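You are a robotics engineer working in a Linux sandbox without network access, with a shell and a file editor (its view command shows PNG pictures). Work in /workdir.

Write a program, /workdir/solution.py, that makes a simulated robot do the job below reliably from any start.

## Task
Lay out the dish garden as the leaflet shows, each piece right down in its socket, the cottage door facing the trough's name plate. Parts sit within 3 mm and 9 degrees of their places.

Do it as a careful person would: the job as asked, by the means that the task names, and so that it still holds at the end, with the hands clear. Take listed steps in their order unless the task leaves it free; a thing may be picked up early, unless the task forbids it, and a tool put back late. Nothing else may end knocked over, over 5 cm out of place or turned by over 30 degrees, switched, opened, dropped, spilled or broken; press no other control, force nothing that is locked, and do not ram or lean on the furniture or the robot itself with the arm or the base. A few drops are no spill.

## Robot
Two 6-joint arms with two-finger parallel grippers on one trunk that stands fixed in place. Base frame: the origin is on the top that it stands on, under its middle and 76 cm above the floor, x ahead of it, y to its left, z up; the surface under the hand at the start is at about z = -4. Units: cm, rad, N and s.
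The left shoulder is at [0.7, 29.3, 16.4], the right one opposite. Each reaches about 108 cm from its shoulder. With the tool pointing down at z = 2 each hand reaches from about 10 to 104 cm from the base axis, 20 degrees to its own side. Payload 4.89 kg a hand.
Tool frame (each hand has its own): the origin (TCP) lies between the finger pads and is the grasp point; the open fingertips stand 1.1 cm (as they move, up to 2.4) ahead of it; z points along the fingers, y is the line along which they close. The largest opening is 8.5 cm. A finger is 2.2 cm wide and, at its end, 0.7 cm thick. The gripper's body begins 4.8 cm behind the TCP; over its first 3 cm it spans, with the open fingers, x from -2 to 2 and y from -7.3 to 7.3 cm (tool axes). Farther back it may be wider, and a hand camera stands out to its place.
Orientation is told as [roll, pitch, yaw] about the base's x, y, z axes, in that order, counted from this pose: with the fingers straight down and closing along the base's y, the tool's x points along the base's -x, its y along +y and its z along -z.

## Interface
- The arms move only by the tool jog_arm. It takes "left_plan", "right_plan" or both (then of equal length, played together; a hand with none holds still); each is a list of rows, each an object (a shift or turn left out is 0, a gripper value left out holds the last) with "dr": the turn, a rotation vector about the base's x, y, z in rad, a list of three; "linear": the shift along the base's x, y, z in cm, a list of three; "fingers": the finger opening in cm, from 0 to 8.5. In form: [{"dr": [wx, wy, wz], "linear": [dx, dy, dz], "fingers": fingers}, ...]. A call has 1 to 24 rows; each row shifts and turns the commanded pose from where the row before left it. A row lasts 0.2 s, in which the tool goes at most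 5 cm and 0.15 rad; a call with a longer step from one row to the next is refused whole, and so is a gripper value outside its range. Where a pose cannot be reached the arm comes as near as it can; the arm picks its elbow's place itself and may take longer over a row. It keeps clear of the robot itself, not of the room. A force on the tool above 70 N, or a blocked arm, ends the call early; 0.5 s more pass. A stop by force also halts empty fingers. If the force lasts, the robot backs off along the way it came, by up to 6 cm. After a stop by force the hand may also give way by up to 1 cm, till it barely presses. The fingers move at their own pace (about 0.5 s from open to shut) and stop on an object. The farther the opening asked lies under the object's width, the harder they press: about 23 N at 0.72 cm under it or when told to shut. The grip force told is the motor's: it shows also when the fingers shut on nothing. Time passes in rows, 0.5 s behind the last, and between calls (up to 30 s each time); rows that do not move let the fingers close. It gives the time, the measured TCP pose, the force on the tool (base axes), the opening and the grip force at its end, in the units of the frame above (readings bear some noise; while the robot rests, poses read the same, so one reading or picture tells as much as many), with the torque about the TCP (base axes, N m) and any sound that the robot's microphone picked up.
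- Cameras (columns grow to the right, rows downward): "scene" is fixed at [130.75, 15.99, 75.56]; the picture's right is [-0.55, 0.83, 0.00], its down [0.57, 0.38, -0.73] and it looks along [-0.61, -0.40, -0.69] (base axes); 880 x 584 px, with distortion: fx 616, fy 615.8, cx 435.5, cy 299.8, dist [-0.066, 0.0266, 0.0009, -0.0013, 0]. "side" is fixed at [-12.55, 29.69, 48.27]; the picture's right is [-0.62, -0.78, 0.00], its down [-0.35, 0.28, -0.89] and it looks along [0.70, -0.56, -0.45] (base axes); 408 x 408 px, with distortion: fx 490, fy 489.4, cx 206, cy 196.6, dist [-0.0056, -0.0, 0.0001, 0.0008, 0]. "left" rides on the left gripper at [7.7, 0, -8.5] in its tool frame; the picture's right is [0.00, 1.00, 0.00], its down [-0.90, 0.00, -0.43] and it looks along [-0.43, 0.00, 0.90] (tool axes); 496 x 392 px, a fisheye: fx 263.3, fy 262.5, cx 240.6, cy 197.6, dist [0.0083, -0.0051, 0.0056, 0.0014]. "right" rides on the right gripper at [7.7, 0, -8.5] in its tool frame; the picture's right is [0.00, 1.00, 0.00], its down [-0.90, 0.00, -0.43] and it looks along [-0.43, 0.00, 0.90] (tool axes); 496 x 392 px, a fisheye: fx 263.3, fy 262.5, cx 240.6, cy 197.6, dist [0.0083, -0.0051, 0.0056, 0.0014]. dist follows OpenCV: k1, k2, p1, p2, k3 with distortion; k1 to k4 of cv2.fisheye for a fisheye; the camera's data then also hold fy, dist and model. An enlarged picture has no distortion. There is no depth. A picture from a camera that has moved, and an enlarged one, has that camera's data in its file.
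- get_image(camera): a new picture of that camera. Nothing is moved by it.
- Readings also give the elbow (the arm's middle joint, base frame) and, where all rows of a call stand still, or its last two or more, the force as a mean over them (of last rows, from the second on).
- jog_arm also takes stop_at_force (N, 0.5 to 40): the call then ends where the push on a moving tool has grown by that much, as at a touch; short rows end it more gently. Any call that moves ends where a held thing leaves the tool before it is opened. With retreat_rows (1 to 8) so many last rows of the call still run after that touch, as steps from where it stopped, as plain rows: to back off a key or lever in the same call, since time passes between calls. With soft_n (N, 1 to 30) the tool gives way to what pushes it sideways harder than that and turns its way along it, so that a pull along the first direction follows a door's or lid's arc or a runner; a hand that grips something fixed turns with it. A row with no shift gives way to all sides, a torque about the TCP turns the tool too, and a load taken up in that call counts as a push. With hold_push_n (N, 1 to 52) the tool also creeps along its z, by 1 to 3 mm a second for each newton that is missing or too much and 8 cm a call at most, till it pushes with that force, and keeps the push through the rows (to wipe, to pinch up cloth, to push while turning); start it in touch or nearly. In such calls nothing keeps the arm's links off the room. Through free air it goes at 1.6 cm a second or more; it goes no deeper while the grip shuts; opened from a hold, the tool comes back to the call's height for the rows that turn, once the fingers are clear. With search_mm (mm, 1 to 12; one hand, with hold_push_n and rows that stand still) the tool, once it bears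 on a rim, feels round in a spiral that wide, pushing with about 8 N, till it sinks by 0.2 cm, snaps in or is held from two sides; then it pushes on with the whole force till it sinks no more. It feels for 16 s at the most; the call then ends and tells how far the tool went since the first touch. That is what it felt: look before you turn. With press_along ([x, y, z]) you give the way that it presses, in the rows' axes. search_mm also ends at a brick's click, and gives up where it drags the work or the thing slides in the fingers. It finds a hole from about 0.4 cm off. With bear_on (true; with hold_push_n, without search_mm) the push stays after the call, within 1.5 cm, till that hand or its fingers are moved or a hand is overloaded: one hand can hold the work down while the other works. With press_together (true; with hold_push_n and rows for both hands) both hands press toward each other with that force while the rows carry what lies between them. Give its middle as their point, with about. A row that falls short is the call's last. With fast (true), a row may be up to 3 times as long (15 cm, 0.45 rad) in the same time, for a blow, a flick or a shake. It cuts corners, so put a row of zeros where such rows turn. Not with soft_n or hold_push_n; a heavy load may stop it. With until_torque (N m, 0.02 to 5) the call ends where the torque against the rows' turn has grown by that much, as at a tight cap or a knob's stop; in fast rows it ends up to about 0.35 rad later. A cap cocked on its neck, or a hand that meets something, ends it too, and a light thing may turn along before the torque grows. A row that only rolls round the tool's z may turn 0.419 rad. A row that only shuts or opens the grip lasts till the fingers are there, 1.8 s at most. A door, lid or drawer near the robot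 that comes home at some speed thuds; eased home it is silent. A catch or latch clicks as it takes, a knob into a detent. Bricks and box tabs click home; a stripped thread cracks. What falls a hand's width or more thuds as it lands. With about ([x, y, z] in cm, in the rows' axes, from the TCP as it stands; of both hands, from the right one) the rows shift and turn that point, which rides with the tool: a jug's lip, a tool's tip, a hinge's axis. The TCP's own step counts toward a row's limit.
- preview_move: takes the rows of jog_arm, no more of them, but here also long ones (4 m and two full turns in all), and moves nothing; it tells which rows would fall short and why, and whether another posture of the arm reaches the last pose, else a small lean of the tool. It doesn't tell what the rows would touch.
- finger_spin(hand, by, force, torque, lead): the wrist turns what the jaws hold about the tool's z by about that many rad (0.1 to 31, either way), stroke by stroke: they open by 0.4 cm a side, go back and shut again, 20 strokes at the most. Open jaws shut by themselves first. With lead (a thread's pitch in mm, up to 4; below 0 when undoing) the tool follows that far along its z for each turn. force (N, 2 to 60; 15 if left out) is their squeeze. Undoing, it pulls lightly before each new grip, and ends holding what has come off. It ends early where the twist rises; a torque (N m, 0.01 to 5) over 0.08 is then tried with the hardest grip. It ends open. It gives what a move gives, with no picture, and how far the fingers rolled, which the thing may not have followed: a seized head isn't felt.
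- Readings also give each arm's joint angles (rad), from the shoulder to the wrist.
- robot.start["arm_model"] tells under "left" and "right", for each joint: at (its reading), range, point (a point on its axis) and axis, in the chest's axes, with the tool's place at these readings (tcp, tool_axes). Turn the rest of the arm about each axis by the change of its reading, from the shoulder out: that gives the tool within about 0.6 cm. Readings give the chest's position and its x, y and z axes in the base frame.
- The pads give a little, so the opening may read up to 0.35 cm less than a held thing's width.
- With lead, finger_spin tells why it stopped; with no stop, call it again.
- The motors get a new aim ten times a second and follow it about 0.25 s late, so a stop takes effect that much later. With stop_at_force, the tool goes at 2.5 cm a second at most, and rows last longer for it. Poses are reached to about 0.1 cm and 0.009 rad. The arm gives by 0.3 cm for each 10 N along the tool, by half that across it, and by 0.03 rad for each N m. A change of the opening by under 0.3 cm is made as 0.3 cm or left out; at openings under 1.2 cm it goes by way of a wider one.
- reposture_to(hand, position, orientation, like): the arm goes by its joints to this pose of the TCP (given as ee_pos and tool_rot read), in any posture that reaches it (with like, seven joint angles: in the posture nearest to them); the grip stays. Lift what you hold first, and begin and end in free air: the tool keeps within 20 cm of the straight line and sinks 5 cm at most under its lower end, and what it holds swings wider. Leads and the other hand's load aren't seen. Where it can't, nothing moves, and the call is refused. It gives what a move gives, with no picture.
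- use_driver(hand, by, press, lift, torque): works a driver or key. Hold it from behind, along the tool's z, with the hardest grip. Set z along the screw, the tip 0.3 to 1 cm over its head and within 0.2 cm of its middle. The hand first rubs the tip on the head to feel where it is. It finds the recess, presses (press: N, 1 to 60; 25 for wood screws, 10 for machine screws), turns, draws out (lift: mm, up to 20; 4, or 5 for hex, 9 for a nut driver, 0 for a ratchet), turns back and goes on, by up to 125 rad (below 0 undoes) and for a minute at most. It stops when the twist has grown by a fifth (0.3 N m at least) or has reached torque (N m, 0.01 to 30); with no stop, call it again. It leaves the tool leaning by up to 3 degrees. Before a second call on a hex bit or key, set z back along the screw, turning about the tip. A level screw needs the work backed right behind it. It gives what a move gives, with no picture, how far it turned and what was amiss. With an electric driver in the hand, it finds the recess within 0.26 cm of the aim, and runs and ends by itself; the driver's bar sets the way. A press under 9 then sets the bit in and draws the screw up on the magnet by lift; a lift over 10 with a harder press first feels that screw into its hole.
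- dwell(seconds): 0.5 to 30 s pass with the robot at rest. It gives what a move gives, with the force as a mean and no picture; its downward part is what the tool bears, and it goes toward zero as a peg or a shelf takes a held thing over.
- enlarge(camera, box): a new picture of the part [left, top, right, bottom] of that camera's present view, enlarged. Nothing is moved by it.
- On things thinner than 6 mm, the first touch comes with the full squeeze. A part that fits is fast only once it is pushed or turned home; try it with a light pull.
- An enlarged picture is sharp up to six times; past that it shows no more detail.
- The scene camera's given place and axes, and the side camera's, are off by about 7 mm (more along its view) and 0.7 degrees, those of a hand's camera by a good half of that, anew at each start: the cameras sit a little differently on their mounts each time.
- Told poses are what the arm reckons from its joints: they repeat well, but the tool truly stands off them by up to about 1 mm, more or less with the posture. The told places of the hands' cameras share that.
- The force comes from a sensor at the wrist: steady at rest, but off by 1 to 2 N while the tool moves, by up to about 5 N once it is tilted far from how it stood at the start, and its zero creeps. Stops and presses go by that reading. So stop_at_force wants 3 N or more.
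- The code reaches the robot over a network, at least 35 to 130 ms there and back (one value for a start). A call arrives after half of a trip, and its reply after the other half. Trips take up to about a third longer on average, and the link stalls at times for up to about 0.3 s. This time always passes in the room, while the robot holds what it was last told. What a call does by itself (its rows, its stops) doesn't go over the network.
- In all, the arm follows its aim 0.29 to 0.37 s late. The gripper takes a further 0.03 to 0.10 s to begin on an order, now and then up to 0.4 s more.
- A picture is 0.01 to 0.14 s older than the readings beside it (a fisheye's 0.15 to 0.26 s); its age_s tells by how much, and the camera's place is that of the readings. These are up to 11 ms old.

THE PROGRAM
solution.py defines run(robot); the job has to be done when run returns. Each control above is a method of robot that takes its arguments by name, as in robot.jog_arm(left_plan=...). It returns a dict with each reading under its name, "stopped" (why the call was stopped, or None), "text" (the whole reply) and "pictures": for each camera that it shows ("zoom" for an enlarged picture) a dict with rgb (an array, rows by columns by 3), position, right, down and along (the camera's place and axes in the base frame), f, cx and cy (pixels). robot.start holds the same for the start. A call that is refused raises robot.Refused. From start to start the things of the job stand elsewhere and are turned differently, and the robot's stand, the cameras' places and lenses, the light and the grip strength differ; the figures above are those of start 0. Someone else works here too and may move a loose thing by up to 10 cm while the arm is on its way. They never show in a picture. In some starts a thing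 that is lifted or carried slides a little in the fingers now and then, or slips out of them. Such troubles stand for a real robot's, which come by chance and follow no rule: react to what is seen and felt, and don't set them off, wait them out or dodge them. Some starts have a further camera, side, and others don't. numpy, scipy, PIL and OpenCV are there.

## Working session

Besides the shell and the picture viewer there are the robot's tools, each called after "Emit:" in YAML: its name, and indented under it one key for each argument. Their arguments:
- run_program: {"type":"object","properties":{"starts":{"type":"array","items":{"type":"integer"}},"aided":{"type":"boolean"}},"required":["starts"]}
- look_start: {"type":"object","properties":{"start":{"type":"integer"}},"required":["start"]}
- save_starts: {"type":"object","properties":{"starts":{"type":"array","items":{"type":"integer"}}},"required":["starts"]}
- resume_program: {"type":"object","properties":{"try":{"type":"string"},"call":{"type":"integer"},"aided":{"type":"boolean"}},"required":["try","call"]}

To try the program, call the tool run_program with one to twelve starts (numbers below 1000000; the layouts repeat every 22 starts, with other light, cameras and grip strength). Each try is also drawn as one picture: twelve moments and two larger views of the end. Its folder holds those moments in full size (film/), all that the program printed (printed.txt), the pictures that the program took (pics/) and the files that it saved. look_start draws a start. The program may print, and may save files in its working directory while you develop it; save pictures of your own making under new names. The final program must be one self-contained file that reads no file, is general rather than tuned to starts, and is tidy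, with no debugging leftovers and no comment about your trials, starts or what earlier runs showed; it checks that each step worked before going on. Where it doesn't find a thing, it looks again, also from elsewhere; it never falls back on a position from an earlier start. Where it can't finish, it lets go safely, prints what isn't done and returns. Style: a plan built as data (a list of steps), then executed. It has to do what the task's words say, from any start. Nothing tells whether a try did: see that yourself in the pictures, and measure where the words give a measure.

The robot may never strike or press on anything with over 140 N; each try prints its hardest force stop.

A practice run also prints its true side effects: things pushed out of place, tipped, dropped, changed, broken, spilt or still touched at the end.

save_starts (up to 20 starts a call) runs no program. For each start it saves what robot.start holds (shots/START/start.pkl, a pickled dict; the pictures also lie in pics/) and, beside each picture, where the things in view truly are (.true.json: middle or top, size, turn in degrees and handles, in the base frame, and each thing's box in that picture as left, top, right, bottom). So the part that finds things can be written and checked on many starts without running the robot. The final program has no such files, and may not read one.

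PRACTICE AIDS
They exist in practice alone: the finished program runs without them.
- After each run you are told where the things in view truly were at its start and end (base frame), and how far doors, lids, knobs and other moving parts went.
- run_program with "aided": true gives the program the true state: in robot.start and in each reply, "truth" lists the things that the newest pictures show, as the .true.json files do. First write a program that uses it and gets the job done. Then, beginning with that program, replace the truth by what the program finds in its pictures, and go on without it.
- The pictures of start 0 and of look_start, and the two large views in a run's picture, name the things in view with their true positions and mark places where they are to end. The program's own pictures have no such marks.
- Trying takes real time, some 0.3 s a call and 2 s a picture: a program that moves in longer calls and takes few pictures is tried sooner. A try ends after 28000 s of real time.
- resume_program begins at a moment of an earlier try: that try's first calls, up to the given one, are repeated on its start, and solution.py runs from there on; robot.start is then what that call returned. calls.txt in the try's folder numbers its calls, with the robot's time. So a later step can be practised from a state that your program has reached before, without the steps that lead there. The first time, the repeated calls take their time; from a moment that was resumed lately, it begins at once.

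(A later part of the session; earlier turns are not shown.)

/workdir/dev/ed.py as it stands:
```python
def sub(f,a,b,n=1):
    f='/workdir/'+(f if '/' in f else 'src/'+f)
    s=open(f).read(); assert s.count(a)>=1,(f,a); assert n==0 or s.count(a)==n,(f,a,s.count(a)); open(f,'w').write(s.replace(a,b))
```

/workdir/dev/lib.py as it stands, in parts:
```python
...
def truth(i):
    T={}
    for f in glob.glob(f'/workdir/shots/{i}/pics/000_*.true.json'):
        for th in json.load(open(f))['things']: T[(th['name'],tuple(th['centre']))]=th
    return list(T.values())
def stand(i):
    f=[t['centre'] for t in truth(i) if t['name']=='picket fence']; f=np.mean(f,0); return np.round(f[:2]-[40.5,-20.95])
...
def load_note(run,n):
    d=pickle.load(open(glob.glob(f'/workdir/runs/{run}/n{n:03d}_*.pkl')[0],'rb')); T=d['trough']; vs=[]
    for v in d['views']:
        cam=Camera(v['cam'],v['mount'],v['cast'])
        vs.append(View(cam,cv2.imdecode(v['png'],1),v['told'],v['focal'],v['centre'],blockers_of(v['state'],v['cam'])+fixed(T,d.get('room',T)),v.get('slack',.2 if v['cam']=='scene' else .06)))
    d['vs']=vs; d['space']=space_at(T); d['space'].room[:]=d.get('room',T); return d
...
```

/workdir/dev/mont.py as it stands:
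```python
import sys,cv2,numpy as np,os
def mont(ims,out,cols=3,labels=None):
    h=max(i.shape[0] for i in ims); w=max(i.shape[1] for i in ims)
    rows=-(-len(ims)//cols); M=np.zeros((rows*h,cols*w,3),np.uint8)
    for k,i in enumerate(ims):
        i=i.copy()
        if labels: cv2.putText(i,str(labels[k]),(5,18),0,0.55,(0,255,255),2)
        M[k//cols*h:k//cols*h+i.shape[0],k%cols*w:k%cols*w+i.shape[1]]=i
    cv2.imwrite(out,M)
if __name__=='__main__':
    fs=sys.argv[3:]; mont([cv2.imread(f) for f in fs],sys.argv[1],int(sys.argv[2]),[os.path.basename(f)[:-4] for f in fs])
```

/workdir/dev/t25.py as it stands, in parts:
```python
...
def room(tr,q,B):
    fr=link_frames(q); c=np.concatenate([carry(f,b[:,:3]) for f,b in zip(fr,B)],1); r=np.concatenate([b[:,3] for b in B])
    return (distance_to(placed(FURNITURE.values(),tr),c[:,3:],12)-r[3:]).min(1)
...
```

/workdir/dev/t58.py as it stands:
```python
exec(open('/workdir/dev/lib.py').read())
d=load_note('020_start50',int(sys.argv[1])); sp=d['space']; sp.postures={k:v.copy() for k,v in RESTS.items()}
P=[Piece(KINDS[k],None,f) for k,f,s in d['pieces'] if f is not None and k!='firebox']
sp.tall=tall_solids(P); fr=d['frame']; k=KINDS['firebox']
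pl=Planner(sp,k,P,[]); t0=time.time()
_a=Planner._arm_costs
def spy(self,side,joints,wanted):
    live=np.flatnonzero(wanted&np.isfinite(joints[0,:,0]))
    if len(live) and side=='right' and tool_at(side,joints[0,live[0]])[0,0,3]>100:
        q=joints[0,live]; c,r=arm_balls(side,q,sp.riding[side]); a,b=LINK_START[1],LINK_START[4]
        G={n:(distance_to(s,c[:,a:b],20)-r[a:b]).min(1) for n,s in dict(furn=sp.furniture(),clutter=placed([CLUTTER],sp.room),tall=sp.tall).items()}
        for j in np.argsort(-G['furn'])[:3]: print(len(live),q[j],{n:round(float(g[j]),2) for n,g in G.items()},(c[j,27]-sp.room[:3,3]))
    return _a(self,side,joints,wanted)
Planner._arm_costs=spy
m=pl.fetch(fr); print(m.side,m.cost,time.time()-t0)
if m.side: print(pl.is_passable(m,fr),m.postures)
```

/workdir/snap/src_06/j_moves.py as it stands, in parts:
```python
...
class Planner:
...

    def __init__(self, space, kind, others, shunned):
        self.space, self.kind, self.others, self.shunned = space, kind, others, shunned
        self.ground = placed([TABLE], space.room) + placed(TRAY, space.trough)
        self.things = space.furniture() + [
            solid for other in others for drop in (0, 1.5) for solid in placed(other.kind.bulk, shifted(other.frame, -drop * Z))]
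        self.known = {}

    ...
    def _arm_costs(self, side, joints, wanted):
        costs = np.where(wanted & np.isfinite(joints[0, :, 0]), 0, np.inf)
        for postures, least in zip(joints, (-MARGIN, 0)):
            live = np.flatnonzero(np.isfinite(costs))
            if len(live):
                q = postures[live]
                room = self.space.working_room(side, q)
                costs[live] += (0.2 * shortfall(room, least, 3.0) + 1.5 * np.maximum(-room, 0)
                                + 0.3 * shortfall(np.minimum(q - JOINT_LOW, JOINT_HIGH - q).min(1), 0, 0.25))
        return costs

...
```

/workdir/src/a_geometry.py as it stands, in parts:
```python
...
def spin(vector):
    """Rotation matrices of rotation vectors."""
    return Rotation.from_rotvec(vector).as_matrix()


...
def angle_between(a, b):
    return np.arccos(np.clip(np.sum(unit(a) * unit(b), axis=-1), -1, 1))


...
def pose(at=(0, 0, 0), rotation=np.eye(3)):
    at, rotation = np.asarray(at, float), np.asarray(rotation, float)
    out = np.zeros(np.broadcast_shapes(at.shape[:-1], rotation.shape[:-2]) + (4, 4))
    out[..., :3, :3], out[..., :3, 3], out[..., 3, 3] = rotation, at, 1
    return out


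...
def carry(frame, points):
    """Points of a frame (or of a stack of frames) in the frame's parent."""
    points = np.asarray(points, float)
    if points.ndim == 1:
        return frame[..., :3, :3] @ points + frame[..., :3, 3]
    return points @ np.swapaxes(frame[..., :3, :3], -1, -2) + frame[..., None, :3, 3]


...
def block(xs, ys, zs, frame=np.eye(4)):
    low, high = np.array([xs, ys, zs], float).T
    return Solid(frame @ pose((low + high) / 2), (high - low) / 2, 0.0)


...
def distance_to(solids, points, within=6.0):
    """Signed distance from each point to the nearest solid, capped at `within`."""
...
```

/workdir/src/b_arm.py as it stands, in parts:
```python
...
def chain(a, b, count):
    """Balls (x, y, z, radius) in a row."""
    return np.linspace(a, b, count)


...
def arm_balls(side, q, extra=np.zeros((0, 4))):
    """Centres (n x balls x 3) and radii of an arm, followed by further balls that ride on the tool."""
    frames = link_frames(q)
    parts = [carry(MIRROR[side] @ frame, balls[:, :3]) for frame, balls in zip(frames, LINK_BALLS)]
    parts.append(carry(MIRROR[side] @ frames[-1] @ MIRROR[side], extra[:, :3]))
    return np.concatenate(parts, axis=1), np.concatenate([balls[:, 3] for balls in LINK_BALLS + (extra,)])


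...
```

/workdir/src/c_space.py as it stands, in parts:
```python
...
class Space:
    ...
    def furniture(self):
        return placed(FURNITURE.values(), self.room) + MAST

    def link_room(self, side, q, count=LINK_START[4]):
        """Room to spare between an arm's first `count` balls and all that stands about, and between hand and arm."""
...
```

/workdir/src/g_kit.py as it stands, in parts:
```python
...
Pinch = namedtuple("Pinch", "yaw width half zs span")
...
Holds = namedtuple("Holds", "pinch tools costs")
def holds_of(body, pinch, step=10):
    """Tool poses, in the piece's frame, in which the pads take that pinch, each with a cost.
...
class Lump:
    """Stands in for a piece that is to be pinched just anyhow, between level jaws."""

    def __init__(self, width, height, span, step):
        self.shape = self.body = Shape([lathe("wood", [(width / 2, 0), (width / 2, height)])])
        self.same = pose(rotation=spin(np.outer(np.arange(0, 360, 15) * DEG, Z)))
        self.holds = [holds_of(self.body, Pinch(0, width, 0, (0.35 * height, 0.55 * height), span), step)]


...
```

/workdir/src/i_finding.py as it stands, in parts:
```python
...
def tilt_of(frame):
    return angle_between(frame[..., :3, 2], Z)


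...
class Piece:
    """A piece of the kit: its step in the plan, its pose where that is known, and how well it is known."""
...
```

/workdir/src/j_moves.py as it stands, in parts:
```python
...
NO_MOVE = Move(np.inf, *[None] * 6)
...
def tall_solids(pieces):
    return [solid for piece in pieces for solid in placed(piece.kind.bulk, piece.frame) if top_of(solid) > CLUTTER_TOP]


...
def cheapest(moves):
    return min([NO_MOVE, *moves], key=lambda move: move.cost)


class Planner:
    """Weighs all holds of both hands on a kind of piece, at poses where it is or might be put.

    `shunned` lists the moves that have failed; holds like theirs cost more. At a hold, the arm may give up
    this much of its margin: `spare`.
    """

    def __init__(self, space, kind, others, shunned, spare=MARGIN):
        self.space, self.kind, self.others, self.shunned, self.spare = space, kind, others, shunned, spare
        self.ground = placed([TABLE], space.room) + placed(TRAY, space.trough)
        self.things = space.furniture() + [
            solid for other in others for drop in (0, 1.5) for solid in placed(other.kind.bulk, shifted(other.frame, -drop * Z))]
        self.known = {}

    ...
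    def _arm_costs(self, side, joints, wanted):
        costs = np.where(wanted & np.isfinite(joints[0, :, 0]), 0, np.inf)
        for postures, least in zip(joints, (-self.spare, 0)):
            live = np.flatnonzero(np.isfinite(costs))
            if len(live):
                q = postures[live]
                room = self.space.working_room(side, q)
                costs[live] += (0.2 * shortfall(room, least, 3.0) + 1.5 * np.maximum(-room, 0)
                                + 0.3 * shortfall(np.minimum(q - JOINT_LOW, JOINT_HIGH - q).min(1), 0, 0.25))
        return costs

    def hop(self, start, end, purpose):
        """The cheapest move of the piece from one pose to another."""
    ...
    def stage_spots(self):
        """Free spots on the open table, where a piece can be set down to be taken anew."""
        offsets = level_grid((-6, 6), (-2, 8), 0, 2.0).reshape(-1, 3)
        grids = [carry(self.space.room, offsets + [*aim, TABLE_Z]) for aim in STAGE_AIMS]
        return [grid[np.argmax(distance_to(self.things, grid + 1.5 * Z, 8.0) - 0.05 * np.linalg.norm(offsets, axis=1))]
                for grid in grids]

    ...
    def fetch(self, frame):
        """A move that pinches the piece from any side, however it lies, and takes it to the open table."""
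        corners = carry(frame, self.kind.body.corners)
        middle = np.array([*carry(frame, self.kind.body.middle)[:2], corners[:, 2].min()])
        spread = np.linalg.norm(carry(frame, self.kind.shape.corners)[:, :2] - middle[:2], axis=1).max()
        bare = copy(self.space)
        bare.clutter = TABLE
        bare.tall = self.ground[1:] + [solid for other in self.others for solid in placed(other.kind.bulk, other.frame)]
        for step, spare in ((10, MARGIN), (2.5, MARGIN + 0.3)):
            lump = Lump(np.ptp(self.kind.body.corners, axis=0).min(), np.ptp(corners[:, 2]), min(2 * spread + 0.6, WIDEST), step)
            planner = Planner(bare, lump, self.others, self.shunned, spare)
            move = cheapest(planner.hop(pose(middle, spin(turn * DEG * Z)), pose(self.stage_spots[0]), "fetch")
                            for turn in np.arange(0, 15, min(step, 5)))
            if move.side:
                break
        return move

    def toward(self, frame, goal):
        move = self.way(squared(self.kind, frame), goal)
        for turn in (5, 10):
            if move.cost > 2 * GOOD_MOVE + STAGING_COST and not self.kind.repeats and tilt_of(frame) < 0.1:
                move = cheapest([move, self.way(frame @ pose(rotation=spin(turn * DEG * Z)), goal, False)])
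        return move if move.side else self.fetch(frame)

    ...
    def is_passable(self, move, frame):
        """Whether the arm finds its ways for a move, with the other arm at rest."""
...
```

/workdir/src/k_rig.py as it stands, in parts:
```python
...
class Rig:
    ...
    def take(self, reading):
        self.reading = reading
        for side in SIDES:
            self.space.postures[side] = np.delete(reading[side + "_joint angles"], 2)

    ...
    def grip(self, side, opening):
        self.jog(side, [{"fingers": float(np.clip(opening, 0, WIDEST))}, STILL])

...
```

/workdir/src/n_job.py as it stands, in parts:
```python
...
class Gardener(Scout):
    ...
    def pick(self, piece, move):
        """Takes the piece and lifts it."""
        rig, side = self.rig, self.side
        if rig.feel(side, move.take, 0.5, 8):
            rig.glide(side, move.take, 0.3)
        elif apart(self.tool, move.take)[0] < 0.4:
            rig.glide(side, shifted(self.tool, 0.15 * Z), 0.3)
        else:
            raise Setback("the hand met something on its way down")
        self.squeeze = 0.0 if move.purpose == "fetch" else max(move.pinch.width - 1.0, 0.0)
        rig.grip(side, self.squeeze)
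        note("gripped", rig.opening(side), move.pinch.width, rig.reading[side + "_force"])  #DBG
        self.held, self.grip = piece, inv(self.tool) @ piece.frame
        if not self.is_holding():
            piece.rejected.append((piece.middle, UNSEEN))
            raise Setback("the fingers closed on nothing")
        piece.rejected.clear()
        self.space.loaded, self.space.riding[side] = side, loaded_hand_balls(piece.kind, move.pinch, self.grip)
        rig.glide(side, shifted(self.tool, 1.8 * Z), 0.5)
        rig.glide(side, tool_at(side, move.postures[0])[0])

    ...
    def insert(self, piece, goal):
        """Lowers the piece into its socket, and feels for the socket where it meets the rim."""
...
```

```bash
cd /workdir && cp -r src snap/src_07 && cat dev/ed.py && python - <<'E'
import sys; sys.path.insert(0,'dev')
from ed import sub
sub('b_arm','''chain([0, 0.7, 13, 5.3], [0, 0.7, 35, 4.4], 7),
               chain([0, -0.2, 39.2, 4.2], [0, 6, 39.2, 4.3], 3)]),''','''chain([0, 0.7, 13, 6.1], [0, 0.4, 39.2, 6.1], 8),
               chain([0, 3, 39.2, 4.3], [0, 6, 39.2, 4.3], 2)]),''')
sub('c_space','block((-33.3, 8.8), (0, 33.2), (-0.3, 8), pose([0, -15.9, -4], spin(2.085 * X)))','block((-33.3, 8.8), (0, 30.5), (0, 8), pose([0, -15.9, -4], spin(2.085 * X)))')
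E
git diff --stat 2>/dev/null; diff -r src snap/src_07; python dev/t62.py; (time python dev/t58.py 31) 2>&1 | tail -20
```

```text
def sub(f,a,b,n=1):
    f='/workdir/'+(f if '/' in f else 'src/'+f)
    s=open(f).read(); assert s.count(a)>=1,(f,a); assert n==0 or s.count(a)==n,(f,a,s.count(a)); open(f,'w').write(s.replace(a,b))
A- nearest [ 5.36 -1.68 41.23] 5.97 tube [ 6.06 -1.88 39.15] 6.58 box 0.66 cyl 1.72
A nearest [ 5.2  -1.8  41.05] 5.81 tube [ 5.84 -1.98 39.16] 6.42 box 0.46 cyl 1.52
A2- nearest [ 1.97 -3.76 40.26] 4.38 tube [ 2.42 -3.83 39.15] 5.14 box -1.37 cyl -1.43
B- nearest [ 5.81  0.51 41.01] 6.11 tube [ 6.44  0.27 39.13] 6.45 box 1.03 cyl 2.08
B nearest [ 5.57  0.32 40.96] 5.85 tube [ 6.2   0.08 39.08] 6.23 box 0.78 cyl 1.84
C- nearest [ 2.19 -4.   39.53] 4.57 tube [ 2.44 -3.89 39.18] 5.2 box -0.99 cyl -1.28
C nearest [ 2.19 -3.72 39.54] 4.33 tube [ 2.44 -3.61 39.19] 4.95 box -1.18 cyl -1.46
D- nearest [ 2.08 -3.82 39.55] 4.37 tube [ 2.3  -3.73 39.18] 4.99 box -1.14 cyl -1.39
D nearest [ 2.02 -3.61 39.51] 4.15 tube [ 2.42 -3.42 39.17] 4.78 box -1.28 cyl -1.58
E nearest [ 2.72 -4.83 39.58] 5.56 tube [ 2.77 -4.83 39.18] 6.18 box -0.22 cyl -0.55
F nearest [ 2.82 -4.47 38.61] 5.32 tube [ 2.98 -4.38 38.65] 5.89 box -0.37 cyl -0.71
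G nearest [ 4.14 -2.11 43.18] 6.12 tube [ 3.8  -2.47 44.49] 104.94 box 0.13 cyl 1.58
385 [0.01 1.51 0.19 2.27 1.82 0.37] {'furn': -1.23, 'clutter': 4.08, 'tall': 13.8} [  7.32 -22.06  13.57]
385 [0.01 1.48 0.28 2.32 1.82 0.38] {'furn': -1.23, 'clutter': 3.74, 'tall': 13.8} [  6.91 -21.87  13.23]
374 [0.   1.49 0.23 2.25 1.78 0.34] {'furn': -1.56, 'clutter': 4.74, 'tall': 13.8} [  7.2  -22.77  14.16]
374 [ 0.    1.49  0.23  2.25  1.78 -2.81] {'furn': -1.56, 'clutter': 4.74, 'tall': 13.8} [  7.2  -22.77  14.16]
374 [0.   1.48 0.26 2.32 1.79 0.33] {'furn': -1.75, 'clutter': 3.97, 'tall': 13.8} [  7.02 -22.61  13.49]
399 [ 0.06  1.59  0.14  2.39  2.02 -2.63] {'furn': 0.2, 'clutter': -0.15, 'tall': 13.8} [  7.14 -18.17   9.58]
399 [ 0.06  1.61  0.12  2.43  2.05 -2.65] {'furn': 0.04, 'clutter': -0.95, 'tall': 13.8} [  7.12 -17.94   8.87]
399 [ 0.06  1.57  0.2   2.48  2.05 -2.65] {'furn': 0.01, 'clutter': -1.38, 'tall': 13.8} [  6.82 -17.73   8.43]
419 [0.04 1.55 0.2  2.39 1.97 0.48] {'furn': -0.23, 'clutter': 0.87, 'tall': 13.8} [  7.08 -19.2   10.55]
419 [ 0.04  1.55  0.2   2.39  1.97 -2.66] {'furn': -0.23, 'clutter': 0.87, 'tall': 13.8} [  7.08 -19.2   10.55]
419 [ 0.05  1.57  0.16  2.42  1.99 -2.68] {'furn': -0.34, 'clutter': 0.32, 'tall': 13.8} [  7.16 -19.08  10.09]
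right 5.3445783127445115 6.410529613494873
True [[ 0.06  1.45  0.22  2.38  2.05 -2.65]
 [ 0.06  1.61  0.12  2.43  2.05 -2.65]
 [ 0.65  0.75  1.71  3.17  2.03 -2.67]
 [ 0.65  0.91  1.69  3.32  2.03 -2.67]]

real	0m7.188s
user	0m5.294s
sys	0m1.871sTraceback (most recent call last):
  File "<stdin>", line 3, in <module>
  File "/workdir/dev/ed.py", line 3, in sub
    s=open(f).read(); assert s.count(a)>=1,(f,a); assert n==0 or s.count(a)==n,(f,a,s.count(a)); open(f,'w').write(s.replace(a,b))
      ~~~~^^^
FileNotFoundError: [Errno 2] No such file or directory: '/workdir/src/b_arm'
```

```bash
cd /workdir && python - <<'E'
import sys; sys.path.insert(0,'dev')
from ed import sub
sub('b_arm.py','''chain([0, 0.7, 13, 5.3], [0, 0.7, 35, 4.4], 7),
               chain([0, -0.2, 39.2, 4.2], [0, 6, 39.2, 4.3], 3)]),''','''chain([0, 0.7, 13, 6.1], [0, 0.4, 39.2, 6.1], 8),
               chain([0, 3, 39.2, 4.3], [0, 6, 39.2, 4.3], 2)]),''')
sub('c_space.py','block((-33.3, 8.8), (0, 33.2), (-0.3, 8), pose([0, -15.9, -4], spin(2.085 * X)))','block((-33.3, 8.8), (0, 30.5), (0, 8), pose([0, -15.9, -4], spin(2.085 * X)))')
E
diff -r src snap/src_07; (time python dev/t58.py 31) 2>&1 | tail -20
```

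```text
diff -r src/b_arm.py snap/src_07/b_arm.py
58,59c58,59
<     np.vstack([chain([0, 1.6, 0.9, 5.8], [0, 0.7, 9, 5.5], 4), chain([0, 0.7, 13, 6.1], [0, 0.4, 39.2, 6.1], 8),
<                chain([0, 3, 39.2, 4.3], [0, 6, 39.2, 4.3], 2)]),
---
>     np.vstack([chain([0, 1.6, 0.9, 5.8], [0, 0.7, 9, 5.5], 4), chain([0, 0.7, 13, 5.3], [0, 0.7, 35, 4.4], 7),
>                chain([0, -0.2, 39.2, 4.2], [0, 6, 39.2, 4.3], 3)]),
diff -r src/c_space.py snap/src_07/c_space.py
18c18
<     "leaflet": block((-33.3, 8.8), (0, 30.5), (0, 8), pose([0, -15.9, -4], spin(2.085 * X))),
---
>     "leaflet": block((-33.3, 8.8), (0, 33.2), (-0.3, 8), pose([0, -15.9, -4], spin(2.085 * X))),
418 [0.02 1.51 0.23 2.33 1.87 0.41] {'furn': -1.94, 'clutter': 2.94, 'tall': 13.8} [  7.09 -20.52  12.64]
418 [ 0.02  1.51  0.23  2.33  1.87 -2.73] {'furn': -1.94, 'clutter': 2.94, 'tall': 13.8} [  7.09 -20.52  12.64]
418 [ 0.02  1.52  0.2   2.32  1.87 -2.73] {'furn': -2.1, 'clutter': 2.74, 'tall': 13.8} [  7.22 -20.58  12.44]
386 [ 0.01  1.51  0.19  2.27  1.82 -2.77] {'furn': -2.3, 'clutter': 3.87, 'tall': 13.8} [  7.32 -21.46  13.57]
386 [0.01 1.51 0.19 2.27 1.82 0.37] {'furn': -2.3, 'clutter': 3.87, 'tall': 13.8} [  7.32 -21.46  13.57]
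386 [0.01 1.48 0.28 2.32 1.82 0.38] {'furn': -2.31, 'clutter': 3.53, 'tall': 13.8} [  6.9  -21.27  13.23]
380 [0.   1.49 0.23 2.25 1.78 0.34] {'furn': -2.63, 'clutter': 4.46, 'tall': 13.8} [  7.2  -22.17  14.16]
380 [ 0.    1.49  0.23  2.25  1.78 -2.81] {'furn': -2.63, 'clutter': 4.46, 'tall': 13.8} [  7.2  -22.17  14.16]
380 [ 0.    1.48  0.26  2.32  1.79 -2.81] {'furn': -2.83, 'clutter': 3.79, 'tall': 13.8} [  7.02 -22.01  13.49]
405 [ 0.06  1.59  0.14  2.39  2.02 -2.63] {'furn': -0.88, 'clutter': -0.15, 'tall': 13.8} [  7.11 -17.57   9.58]
405 [ 0.06  1.61  0.12  2.43  2.05 -2.65] {'furn': -1.04, 'clutter': -0.95, 'tall': 13.8} [  7.09 -17.35   8.87]
405 [ 0.06  1.57  0.2   2.48  2.05 -2.65] {'furn': -1.07, 'clutter': -1.38, 'tall': 13.8} [  6.79 -17.13   8.43]
421 [ 0.04  1.55  0.2   2.39  1.97 -2.66] {'furn': -1.31, 'clutter': 0.85, 'tall': 13.8} [  7.05 -18.6   10.55]
421 [0.04 1.55 0.2  2.39 1.97 0.48] {'furn': -1.31, 'clutter': 0.85, 'tall': 13.8} [  7.05 -18.6   10.55]
421 [ 0.05  1.57  0.16  2.42  1.99 -2.68] {'furn': -1.42, 'clutter': 0.32, 'tall': 13.8} [  7.14 -18.48  10.09]
None inf 6.510661363601685

real	0m7.250s
user	0m5.827s
sys	0m1.419s
```

```bash
cd /workdir && python - <<'E'
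import sys; sys.path.insert(0,'dev')
from ed import sub
sub('g_kit.py','''    """Stands in for a piece that is to be pinched just anyhow, between level jaws."""

    def __init__(self, width, height, span, step):
''','''    """Stands in for a piece that is to be pinched just anyhow, between level jaws.

    The jaws may come down off its middle by `offsets`; one of them then sweeps it in.
    """

    def __init__(self, width, height, span, step, offsets):
''')
sub('g_kit.py','''        self.holds = [holds_of(self.body, Pinch(0, width, 0, (0.35 * height, 0.55 * height), span), step)]
''','''        pinch, tools, costs = holds_of(self.body, Pinch(0, width, 0, (0.35 * height, 0.55 * height), span), step)
        self.holds = [Holds(pinch, tools @ pose(offset * Y), costs) for offset in offsets]
''')
sub('j_moves.py','''        for step, spare in ((10, MARGIN), (2.5, MARGIN + 0.3)):
            lump = Lump(np.ptp(self.kind.body.corners, axis=0).min(), np.ptp(corners[:, 2]), min(2 * spread + 0.6, WIDEST), step)
            planner = Planner(bare, lump, self.others, self.shunned, spare)
''','''        span = min(2 * spread + 0.6, WIDEST)
        aside = (WIDEST - span) / 2 * np.array([-1, 1])
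        for span, step, offsets, spare in ((span, 10, [0], MARGIN), (span, 2.5, [0], MARGIN), (WIDEST, 2.5, aside, MARGIN + 0.3)):
            lump = Lump(np.ptp(self.kind.body.corners, axis=0).min(), np.ptp(corners[:, 2]), span, step, offsets)
            planner = Planner(bare, lump, self.others, self.shunned, spare)
''')
E
(time python dev/t58.py 31) 2>&1 | tail -28
```

```text
377 [ 0.03  1.49  0.25  2.26  1.99 -2.53] {'furn': -1.02, 'clutter': 3.56, 'tall': 13.8} [  7.   -19.81  13.26]
372 [ 0.04  1.57  0.12  2.29  1.83 -2.79] {'furn': -1.02, 'clutter': 2.44, 'tall': 13.8} [  7.43 -19.17  12.14]
372 [0.01 1.49 0.21 2.17 1.91 0.59] {'furn': -1.45, 'clutter': 5.06, 'tall': 13.8} [  7.27 -21.15  14.76]
372 [0.02 1.46 0.3  2.26 1.94 0.58] {'furn': -1.48, 'clutter': 4.07, 'tall': 13.8} [  6.77 -20.62  13.77]
369 [0.04 1.57 0.12 2.29 1.83 0.35] {'furn': -1.02, 'clutter': 2.44, 'tall': 13.8} [  7.43 -19.17  12.14]
369 [ 0.01  1.49  0.21  2.17  1.91 -2.55] {'furn': -1.45, 'clutter': 5.06, 'tall': 13.8} [  7.27 -21.15  14.76]
369 [ 0.02  1.46  0.3   2.26  1.94 -2.56] {'furn': -1.48, 'clutter': 4.07, 'tall': 13.8} [  6.77 -20.62  13.77]
372 [ 0.03  1.56  0.13  2.31  1.8  -2.84] {'furn': -1.51, 'clutter': 2.72, 'tall': 13.8} [  7.45 -19.89  12.42]
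372 [ 0.03  1.51  0.24  2.37  1.8  -2.84] {'furn': -1.56, 'clutter': 2.36, 'tall': 13.8} [  7.02 -19.75  12.06]
372 [ 0.03  1.58  0.11  2.35  1.81 -2.85] {'furn': -1.86, 'clutter': 1.82, 'tall': 13.8} [  7.45 -19.8   11.54]
360 [0.03 1.56 0.13 2.31 1.8  0.3 ] {'furn': -1.51, 'clutter': 2.72, 'tall': 13.8} [  7.45 -19.89  12.42]
360 [0.03 1.51 0.24 2.37 1.8  0.31] {'furn': -1.56, 'clutter': 2.36, 'tall': 13.8} [  7.02 -19.75  12.06]
360 [0.03 1.58 0.11 2.35 1.81 0.3 ] {'furn': -1.86, 'clutter': 1.82, 'tall': 13.8} [  7.45 -19.8   11.54]
351 [ 0.02  1.51  0.21  2.31  1.76 -2.87] {'furn': -1.82, 'clutter': 3.34, 'tall': 13.8} [  7.23 -20.6   13.04]
351 [ 0.02  1.51  0.23  2.37  1.77 -2.88] {'furn': -2.05, 'clutter': 2.65, 'tall': 13.8} [  7.06 -20.47  12.35]
351 [ 0.02  1.48  0.31  2.41  1.77 -2.88] {'furn': -2.11, 'clutter': 2.28, 'tall': 13.8} [  6.63 -20.34  11.98]
359 [ 0.08  1.6   0.12  2.31  2.19 -2.43] {'furn': 0.38, 'clutter': -0.36, 'tall': 13.8} [  7.02 -15.98   9.34]
359 [ 0.08  1.6   0.14  2.38  2.22 -2.45] {'furn': 0.27, 'clutter': -1.53, 'tall': 13.8} [  6.82 -15.45   8.17]
359 [ 0.09  1.62  0.14  2.43  2.25 -2.47] {'furn': 0.11, 'clutter': -2.78, 'tall': 13.8} [  6.65 -14.94   6.96]
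right 4.235648888875993 15.806734561920166
True [[ 0.06  1.44  0.21  2.23  2.13  0.67]
 [ 0.06  1.56  0.17  2.32  2.13  0.67]
 [ 0.36  0.68  1.83  3.24  1.27 -0.31]
 [ 0.36  0.86  1.81  3.41  1.27 -0.31]]

real	0m16.554s
user	0m13.322s
sys	0m3.223s
```

```bash
cd /workdir && python - <<'E'
import sys; sys.path.insert(0,'dev')
from ed import sub
s=open('src/j_moves.py').read()
a=s.index("        span = min(2 * spread + 0.6, WIDEST)"); b=s.index("    def toward(")
s=s[:a]+'''        move, snug = NO_MOVE, min(2 * spread + 0.6, WIDEST)
        for step, span, offsets in ((10, snug, [0]), (2.5, snug, [0]), (2.5, WIDEST, [(snug - WIDEST) / 2, (WIDEST - snug) / 2])):
            lump = Lump(np.ptp(self.kind.body.corners, axis=0).min(), np.ptp(corners[:, 2]), span, step, offsets)
            planner = Planner(bare, lump, self.others, self.shunned)
            move = cheapest([move] + [planner.hop(pose(middle, spin(turn * DEG * Z)), pose(self.stage_spots[0]), "fetch")
                                      for turn in np.arange(0, 15, min(step, 5))])
            if move.side and bare.link_room(move.side, move.postures[1])[0] > 0:
                break
        return move

'''+s[b:]
open('src/j_moves.py','w').write(s)
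sub('j_moves.py','''    `shunned` lists the moves that have failed; holds like theirs cost more. At a hold, the arm may give up
    this much of its margin: `spare`.
''','''    `shunned` lists the moves that have failed; holds like theirs cost more.
''')
sub('j_moves.py','''others, shunned, spare=MARGIN):
        self.space, self.kind, self.others, self.shunned, self.spare = space, kind, others, shunned, spare''','''others, shunned):
        self.space, self.kind, self.others, self.shunned = space, kind, others, shunned''')
sub('j_moves.py','(-self.spare, 0)','(-MARGIN, 0)')
sub('n_job.py','''        self.held, self.grip = piece, inv(self.tool) @ piece.frame
''','''        self.held, self.grip = piece, inv(self.tool) @ piece.frame
        if move.purpose == "fetch":
            self.grip[1, 3] -= carry(self.grip, piece.kind.body.middle)[1]
''')
E
cat > dev/t58.py <<'E'
exec(open('/workdir/dev/lib.py').read())
d=load_note('020_start50',int(sys.argv[1])); sp=d['space']; sp.postures={k:v.copy() for k,v in RESTS.items()}
P=[Piece(KINDS[k],None,f) for k,f,s in d['pieces'] if f is not None and k!='firebox']
sp.tall=tall_solids(P); fr=d['frame']; k=KINDS['firebox']
pl=Planner(sp,k,P,[]); t0=time.time()
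m=pl.fetch(fr); print(m.side,m.cost,time.time()-t0, fr[:3,3]-sp.room[:3,3],tilt_of(fr))
if m.side:
    print(pl.is_passable(m,fr),m.postures,m.pinch, angle_between(m.take[:3,2],-Z)/DEG, carry(inv(m.take)@fr,k.body.middle))
    q=np.linspace(m.postures[0],m.postures[1],6); c,r=arm_balls(m.side,q,sp.riding[m.side]); a,b=LINK_START[1],LINK_START[4]
    print({n:(distance_to(s,c[:,a:b],20)-r[a:b]).min(1) for n,s in dict(furn=sp.furniture(),ground=pl.ground,things=pl.things).items()})
E
python dev/t58.py 31
```

```text
right 5.894967282686382 15.30849027633667 [ 29.49 -14.83  -3.97] 0.00015097625707369728
True [[ 0.08  1.45  0.21  2.26  2.19 -2.43]
 [ 0.08  1.6   0.12  2.31  2.19 -2.43]
 [ 0.35  0.7   1.86  3.33  1.26  2.84]
 [ 0.35  0.88  1.83  3.49  1.26  2.84]] Pinch(yaw=0, width=np.float64(2.32), half=0, zs=(np.float64(0.841785027623689), np.float64(1.3228050434086542)), span=8.5) 47.5 [ 0.09 -2.79  2.09]
{'furn': array([4.28, 3.61, 2.89, 2.06, 1.22, 0.38]), 'ground': array([11.25,  9.56,  7.86,  6.17,  4.47,  2.77]), 'things': array([4.28, 3.61, 2.89, 2.06, 1.22, 0.38])}
```

```bash
cd /workdir && cat > dev/t63.py <<'E'
exec(open('/workdir/dev/lib.py').read())
for i in range(40):
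    o=O+[*stand(i),0]
    far=[(t['name'],np.round(np.array(t['centre'])-o,1).tolist(),t['tilt']) for t in truth(i) if 'leaflet' not in t['name'] and t['centre'][0]-o[0]>22.5]
    print(i,i%22,stand(i),far)
E
python dev/t63.py; sed -n 1,60p runs/020_start50/out.txt | cut -c1-230
```

```text
0 0 [0. 0.] [('plug fern', [22.9, -21.0, -2.5], 85), ('plug nerve plant', [26.0, 0.7, -0.3], 0)]
1 1 [-5. -5.] [('plug nerve plant', [29.9, -17.4, -1.5], 0), ('lantern firebox', [24.3, -1.0, -1.6], 0), ('straw beehive', [29.9, 7.5, -2.0], 0)]
2 2 [0. 0.] [('lantern firebox', [25.9, 1.7, -1.6], 0), ('straw beehive', [25.7, -17.3, -2.0], 0)]
3 3 [-5. -5.] [('plug fern', [29.6, -8.3, -1.1], 0), ('plug nerve plant', [26.4, 19.8, -2.6], 87)]
4 4 [-5. -5.] []
5 5 [-5. -5.] [('plug fern', [25.8, -12.4, 0.1], 0)]
6 6 [0. 0.] [('plug fern', [24.8, 3.1, 0.1], 0), ('lantern firebox', [29.5, -14.8, -2.8], 0)]
7 7 [-5. -5.] [('plug nerve plant', [26.0, -7.8, -0.3], 0)]
8 8 [-5.  0.] [('plug fern', [28.5, -0.3, -1.1], 0), ('plug nerve plant', [25.5, 12.5, -0.3], 0)]
9 9 [0. 0.] [('straw beehive', [23.6, 15.2, -0.8], 0)]
10 10 [-5. -5.] [('plug nerve plant', [31.3, -2.5, -2.5], 87)]
11 11 [0. 0.] [('plug fern', [29.2, 6.7, -2.8], 86), ('plug nerve plant', [23.3, -19.7, -2.5], 87)]
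12 12 [-5. -5.] [('plug fern', [27.2, -17.9, -1.1], 0)]
13 13 [-5. -5.] [('plug nerve plant', [25.6, -21.5, -1.5], 0), ('lantern firebox', [26.6, 8.2, -1.6], 0), ('straw beehive', [31.1, 1.9, -2.0], 0)]
14 14 [0. 0.] [('plug nerve plant', [26.3, -0.7, -0.3], 0), ('lantern firebox', [25.3, -7.8, -1.6], 0)]
15 15 [-5. -5.] [('plug fern', [25.0, 13.1, 0.1], 0), ('straw beehive', [26.3, 0.1, -0.8], 0)]
16 16 [-5. -5.] [('plug fern', [24.3, 1.0, 0.1], 0), ('straw beehive', [27.2, 14.3, -2.0], 1)]
17 17 [-5.  0.] [('straw beehive', [25.8, 2.6, -0.8], 0)]
18 18 [-5. -5.] [('plug nerve plant', [30.7, 10.3, -1.5], 0), ('lantern firebox', [25.7, -3.8, -1.6], 0), ('straw beehive', [28.0, -19.7, -2.0], 0)]
19 19 [0. 0.] [('plug fern', [25.6, -19.9, -1.1], 0), ('lantern firebox', [28.8, -9.1, -2.8], 0)]
20 20 [-5. -5.] []
21 21 [-5. -5.] [('plug nerve plant', [27.9, -7.2, -1.5], 0)]
22 0 [0. 0.] [('plug fern', [23.0, -20.9, -2.5], 85), ('plug nerve plant', [26.0, 0.7, -0.3], 0)]
23 1 [-5. -5.] [('plug nerve plant', [29.9, -17.4, -1.5], 0), ('lantern firebox', [24.3, -1.0, -1.6], 0), ('straw beehive', [29.9, 7.5, -2.0], 0)]
24 2 [0. 0.] [('lantern firebox', [25.9, 1.7, -1.6], 0), ('straw beehive', [25.7, -17.3, -2.0], 0)]
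25 3 [-5. -5.] [('plug fern', [29.6, -8.3, -1.1], 0), ('plug nerve plant', [26.4, 19.8, -2.6], 87)]
26 4 [-5. -5.] [('plug nerve plant', [31.4, -9.7, -2.8], 85)]
27 5 [-5. -5.] [('plug fern', [25.8, -12.4, 0.1], 0)]
28 6 [0. 0.] [('plug fern', [24.9, 3.2, 0.1], 0), ('lantern firebox', [29.5, -14.8, -2.8], 0)]
29 7 [-5. -5.] [('plug nerve plant', [26.0, -7.8, -0.3], 0)]
30 8 [-5.  0.] [('plug fern', [28.5, -0.3, -1.1], 0), ('plug nerve plant', [25.5, 12.5, -0.3], 0)]
31 9 [0. 0.] [('straw beehive', [23.6, 15.2, -0.8], 0)]
32 10 [-5. -5.] [('plug nerve plant', [31.3, -2.5, -2.5], 87)]
33 11 [0. 0.] [('plug fern', [29.1, 6.7, -2.8], 86), ('plug nerve plant', [23.3, -19.8, -2.5], 87)]
34 12 [-5. -5.] [('plug fern', [27.2, -17.9, -1.1], 0)]
35 13 [-5. -5.] [('plug nerve plant', [25.6, -21.5, -1.5], 0), ('lantern firebox', [26.6, 8.2, -1.6], 0), ('straw beehive', [31.1, 1.9, -2.0], 0)]
36 14 [0. 0.] [('plug nerve plant', [26.3, -0.7, -0.3], 0), ('lantern firebox', [25.3, -7.8, -1.6], 0)]
37 15 [-5. -5.] [('plug fern', [24.9, 13.1, 0.1], 0), ('straw beehive', [26.3, 0.1, -0.8], 0)]
38 16 [-5. -5.] [('plug fern', [24.3, 1.0, 0.1], 0), ('straw beehive', [27.2, 14.3, -2.0], 1)]
39 17 [-5.  0.] [('straw beehive', [25.8, 2.6, -0.8], 0)]
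  1 t17 c11 trough [ 79.93 -19.38   0.  ] 0.00 5 [array([-0.31,  0.25, -0.56]), array([0., 0., 0.]), array([ 0.35, -0.27,  0.75]), array([0., 0., 0.])] 
  2 t46 c22 trough [ 79.94 -19.39   0.  ] 0.00 9 [array([-0.31,  0.26, -0.56]), array([-0.04, -0.01, -0.08]), array([ 0.34, -0.28,  0.76]), array([0., 0., 0.])] 
  3 t48 c27 found cottage roof q 0.92 foot [-40.67 -18.45  -4.  ] tilt 0.1 yaw -178 S | TRUE err [ 0.17 -0.15 -0.05] tilt 0 yaw 2.0 foot -4.0 REG [('track', 0.93)]
  4 t48 c27 found lantern post q 0.85 foot [-23.94  18.16  -4.  ] tilt 0.0 yaw -27 S | TRUE err [ 0.1  -0.13 -0.05] tilt 0 yaw -114.0 foot -4.0
  5 t48 c27 found fence q 0.85 foot [-39.5   -5.29  -2.8 ] tilt 0.0 yaw 2 S | TRUE err [-0.06 -0.18 -0.  ] tilt 0 yaw 180.0 foot -2.8
  6 t48 c27 found red toadstool q 0.83 foot [-21.6    5.85  -2.8 ] tilt 0.0 yaw -1 S | TRUE err [ 0.04 -0.14  0.  ] tilt 0 yaw -104.0 foot -2.8
  7 t48 c27 found bridge q 0.81 foot [-53.98  12.34  -4.  ] tilt 0.1 yaw 103 S | TRUE err [ 0.06 -0.15  0.  ] tilt 0 yaw 104.0 foot -4.0
  8 t48 c27 found beehive q 0.81 foot [-7.  14.1 -2.8] tilt 0.0 yaw 32 S | TRUE err [ 0.15 -0.09  0.05] tilt 0 yaw -57.0 foot -2.8
  9 t48 c27 found fence q 0.81 foot [-39.51   1.82  -2.8 ] tilt 0.1 yaw 1 S | TRUE err [-0.07 -0.17 -0.  ] tilt 0 yaw 180.0 foot -2.8
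 10 t48 c27 found echeveria q 0.80 foot [-43.2   14.06  -2.8 ] tilt 0.0 yaw 44 S | TRUE err [-0.05 -0.03 -0.  ] tilt 0 yaw 23.0 foot -2.8
 11 t48 c27 found yellow toadstool q 0.80 foot [-3.34 18.88 -4.  ] tilt 0.0 yaw 23 S | TRUE err [ 0.01 -0.11  0.  ] tilt 0 yaw 46.0 foot -4.0
 12 t48 c27 found cottage q 0.75 foot [-32.71 -10.36  -2.8 ] tilt 0.1 yaw 36 S | TRUE err [ 0.04 -0.15 -0.  ] tilt 0 yaw -144.0 foot -2.8
 13 t48 c27 found chimney q 0.73 foot [-21.47  -1.85  -2.8 ] tilt 0.0 yaw 56 S | TRUE err [ 0.08 -0.14 -0.  ] tilt 0 yaw 57.0 foot -2.8
 14 t48 c27 found lantern roof q 0.72 foot [-29.93   6.22  -2.8 ] tilt 0.0 yaw -19 S | TRUE err [ 0.01 -0.17 -0.  ] tilt 0 yaw -131.0 foot -2.8
 15 t48 c27 found well q 0.71 foot [-52.46  -6.95  -2.8 ] tilt 0.0 yaw 116 S | TRUE err [1.79 0.46 1.15] tilt 0 yaw 117.0 foot -4.0
 16 t48 c27 found firebox q 0.55 foot [-36.42 -13.08  -2.8 ] tilt 0.0 yaw 14 S | TRUE err [-65.77   1.63   1.2 ] tilt 0 yaw 4.0 foot -4.0
 17 t48 c27 found fern q 0.52 foot [24.92  3.25 -2.8 ] tilt 0.0 yaw 36 S | TRUE err [0.26 0.06 0.05] tilt 0 yaw 62.0 foot -2.8
 18 t48 c27 found nerve plant q 0.49 foot [ 12.13 -20.07  -4.  ] tilt 0.0 yaw 9 S | TRUE err [-0.02  0.04 -0.05] tilt 0 yaw -48.0 foot -4.0
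 19 t98 c34 study nerve plant q 0.87 foot [ 12.08 -20.11  -3.98] tilt 0.0 yaw -1 S | TRUE err [-0.08 -0.   -0.03] tilt 0 yaw -48.0 foot -4.0
 20 t106 c39 study fern q 0.81 foot [24.87  3.14 -2.8 ] tilt 0.0 yaw 3 S | TRUE err [ 0.22 -0.05  0.05] tilt 0 yaw 62.0 foot -2.8
 21 t120 c45 study cottage q 0.66 foot [-32.6  -10.29  -2.79] tilt 0.2 yaw 36 S | TRUE err [ 0.15 -0.07  0.01] tilt 0 yaw -144.0 foot -2.8
 22 t135 c51 study chimney q 0.65 foot [-21.34  -1.82  -2.78] tilt 0.1 yaw 57 S | TRUE err [ 0.2  -0.11  0.02] tilt 0 yaw 57.0 foot -2.8
 23 t147 c56 study well q 0.76 foot [-54.06  -7.5   -3.99] tilt 0.0 yaw 117 S | TRUE err [ 0.18 -0.09 -0.04] tilt 0 yaw 117.0 foot -4.0
 24 t157 c61 study firebox q 0.00 
 25 t157 c61 found firebox q 0.54 foot [-58.91 -30.96  -4.  ] tilt 0.0 yaw 1 S | TRUE err [-88.26 -16.26   0.  ] tilt 0 yaw 4.0 foot -4.0
 26 t176 c67 study firebox q 0.25 foot [-58.63 -29.22  -2.89] tilt 44.5 yaw -45  | TRUE err [-87.15 -14.66   0.76] tilt 0 yaw 4.0 foot -4.0
 27 t184 c72 study lantern roof q 0.78 foot [-29.83   6.28  -2.81] tilt 0.0 yaw 5 S | TRUE err [ 0.11 -0.11 -0.01] tilt 0 yaw -131.0 foot -2.8
 28 t198 c80 found firebox q 0.57 foot [-15.04  -2.81   0.66] tilt 134.1 yaw -150  | TRUE err [-43.63  12.31   2.62] tilt 0 yaw 4.0 foot -4.0
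 29 t208 c86 study firebox q 0.00 
 30 t220 c92 found firebox q 0.66 foot [ 29.87 -15.08  -3.97] tilt 0.0 yaw 0 S | TRUE err [ 0.51 -0.37  0.03] tilt 0 yaw 4.0 foot -4.0
 31 t235 c98 study firebox q 0.89 foot [ 29.49 -14.83  -3.97] tilt 0.0 yaw 1 S | TRUE err [ 0.13 -0.12  0.03] tilt 0 yaw 4.0 foot -4.0
 32 t235 c98 SETBACK firebox no hand can take it where it lies 
 33 t270 c106 study firebox q 0.79 foot [ 29.49 -14.82  -3.98] tilt 0.0 yaw 7 S | TRUE err [ 0.14 -0.11  0.02] tilt 0 yaw 4.0 foot -4.0
 34 t270 c106 SETBACK firebox no hand can take it where it lies 
 35 t291 c113 study firebox q 0.77 foot [ 29.48 -14.81  -3.98] tilt 0.0 yaw 6 S | TRUE err [ 0.13 -0.1   0.02] tilt 0 yaw 4.0 foot -4.0
 36 t291 c113 SETBACK firebox no hand can take it where it lies 
 37 t302 c115 move echeveria left seat w2.40 cost 1.9 tilts 30/30 cam low tip-foot [-0.31 -0.08  2.33] 
 38 t317 c120 confirm echeveria q 0.90 foot [-43.27  14.12  -2.8 ] tilt 0.0 yaw -4 S True | TRUE err [-0.12  0.03 -0.  ] tilt 0 yaw 23.0 foot -2.8
 39 t317 c120 move echeveria left seat w2.40 cost 1.6 tilts 30/30 cam low tip-foot [-0.16 -0.28  2.33] 
 40 t326 c124 gripped 2.75 2.40 [1.1, -0.3, 3.4] 
 41 t335 c131 sight echeveria q 0.86 foot [-10.63  -5.61   1.51] tilt 0.9 yaw 30  moved [ 0.14 -0.05  0.02] 0.67 | TRUE err [-0.11 -0.13  0.01] tilt 1 yaw 58.0 foot 1.5 REG [('track', 0.86), ('l', 0.68, [-0.07, 0.02]), ('s', 0.74,
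 42 t343 c134 touch [-0.05 -0.05  0.03] [1.0, -0.4, 2.4] True 
 43 t346 c138 check echeveria q 0.87 foot [-10.81  -5.61  -0.61] tilt 0.0 yaw 0  off [-0.01 -0.   -0.01] | TRUE err [-0.06 -0.11 -0.01] tilt 0 yaw 58.0 foot -0.6 REG [('track', 0.87), ('s', 0.88, [-0.0, 0.0]), ('l', 0.71, [-0.05, 
 44 t346 c138 move nerve plant right fetch w2.40 cost 2.4 tilts 20/20 cam low tip-foot [0.16 0.45 0.85] 
 45 t377 c145 confirm nerve plant q 0.89 foot [ 12.09 -20.1   -3.98] tilt 0.0 yaw 1 S True | TRUE err [-0.07  0.01 -0.03] tilt 0 yaw -48.0 foot -4.0
 46 t377 c145 move nerve plant right fetch w2.40 cost 2.1 tilts 20/20 cam low tip-foot [0.17 0.45 0.85] 
 47 t388 c149 gripped 2.35 2.40 [0.0, 1.8, 0.3] 
 48 t417 c158 move nerve plant right seat w2.40 cost 1.2 tilts 20/20 cam low tip-foot [-0.28 -0.49  1.89] 
 49 t421 c161 confirm nerve plant q 0.90 foot [-14.17  24.78  -4.  ] tilt 0.0 yaw -4 S True | TRUE err [ 0.17  0.19 -0.05] tilt 0 yaw -132.0 foot -4.0
 50 t421 c161 move nerve plant right seat w2.40 cost 1.2 tilts 20/20 cam low tip-foot [-0.56  0.    1.89] 
 51 t430 c165 gripped 3.41 2.40 [-0.3, 0.0, 0.9] 
 52 t454 c175 sight nerve plant q 0.95 foot [-6.01 -5.43  1.5 ] tilt 0.8 yaw 30  moved [-0.    0.04  0.04] 0.60 | TRUE err [ 0.04  0.14 -0.05] tilt 1 yaw -98.0 foot 1.4 REG [('track', 0.83), ('r', 0.61, [-0.09, -0.02]), ('s', 0.78
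 53 t461 c178 touch [0.06 0.03 0.06] [-0.6, 0.5, 0.8] True 
 54 t464 c182 check nerve plant q 0.93 foot [-5.99 -5.51 -0.6 ] tilt 0.0 yaw 0  off [-0.  0.  0.] | TRUE err [ 0.15  0.1  -0.05] tilt 0 yaw -98.0 foot -0.6 REG [('track', 0.82), ('s', 0.82, [-0.0, 0.0]), ('r', 0.7, [-0.06, -0.02])
 55 t464 c182 move fern right seat w2.40 cost 1.4 tilts 30/30 cam low tip-foot [0.5  0.13 1.98] 
 56 t474 c186 confirm fern q 0.77 foot [24.94  3.33 -2.8 ] tilt 0.0 yaw 0 S True | TRUE err [0.29 0.14 0.05] tilt 0 yaw 62.0 foot -2.8
 57 t474 c186 move fern right seat w2.40 cost 1.3 tilts 30/30 cam low tip-foot [0.5  0.13 1.98] 
 58 t481 c190 gripped 3.43 2.40 [1.4, -0.7, 0.8] 
 59 t496 c198 sight fern q 0.89 foot [ 2.   -5.31  1.53] tilt 1.4 yaw -135  moved [0.04 0.13 0.08] 1.21 | TRUE err [ 0.07 -0.26 -0.02] tilt 2 yaw -75.0 foot 1.5 REG [('track', 0.75), ('r', 0.72, [-0.05, 0.04]), ('s', 0.72, [0.03, 
 60 t503 c201 touch [0.06 0.01 0.07] [0.2, 1.9, 0.9] True 
```

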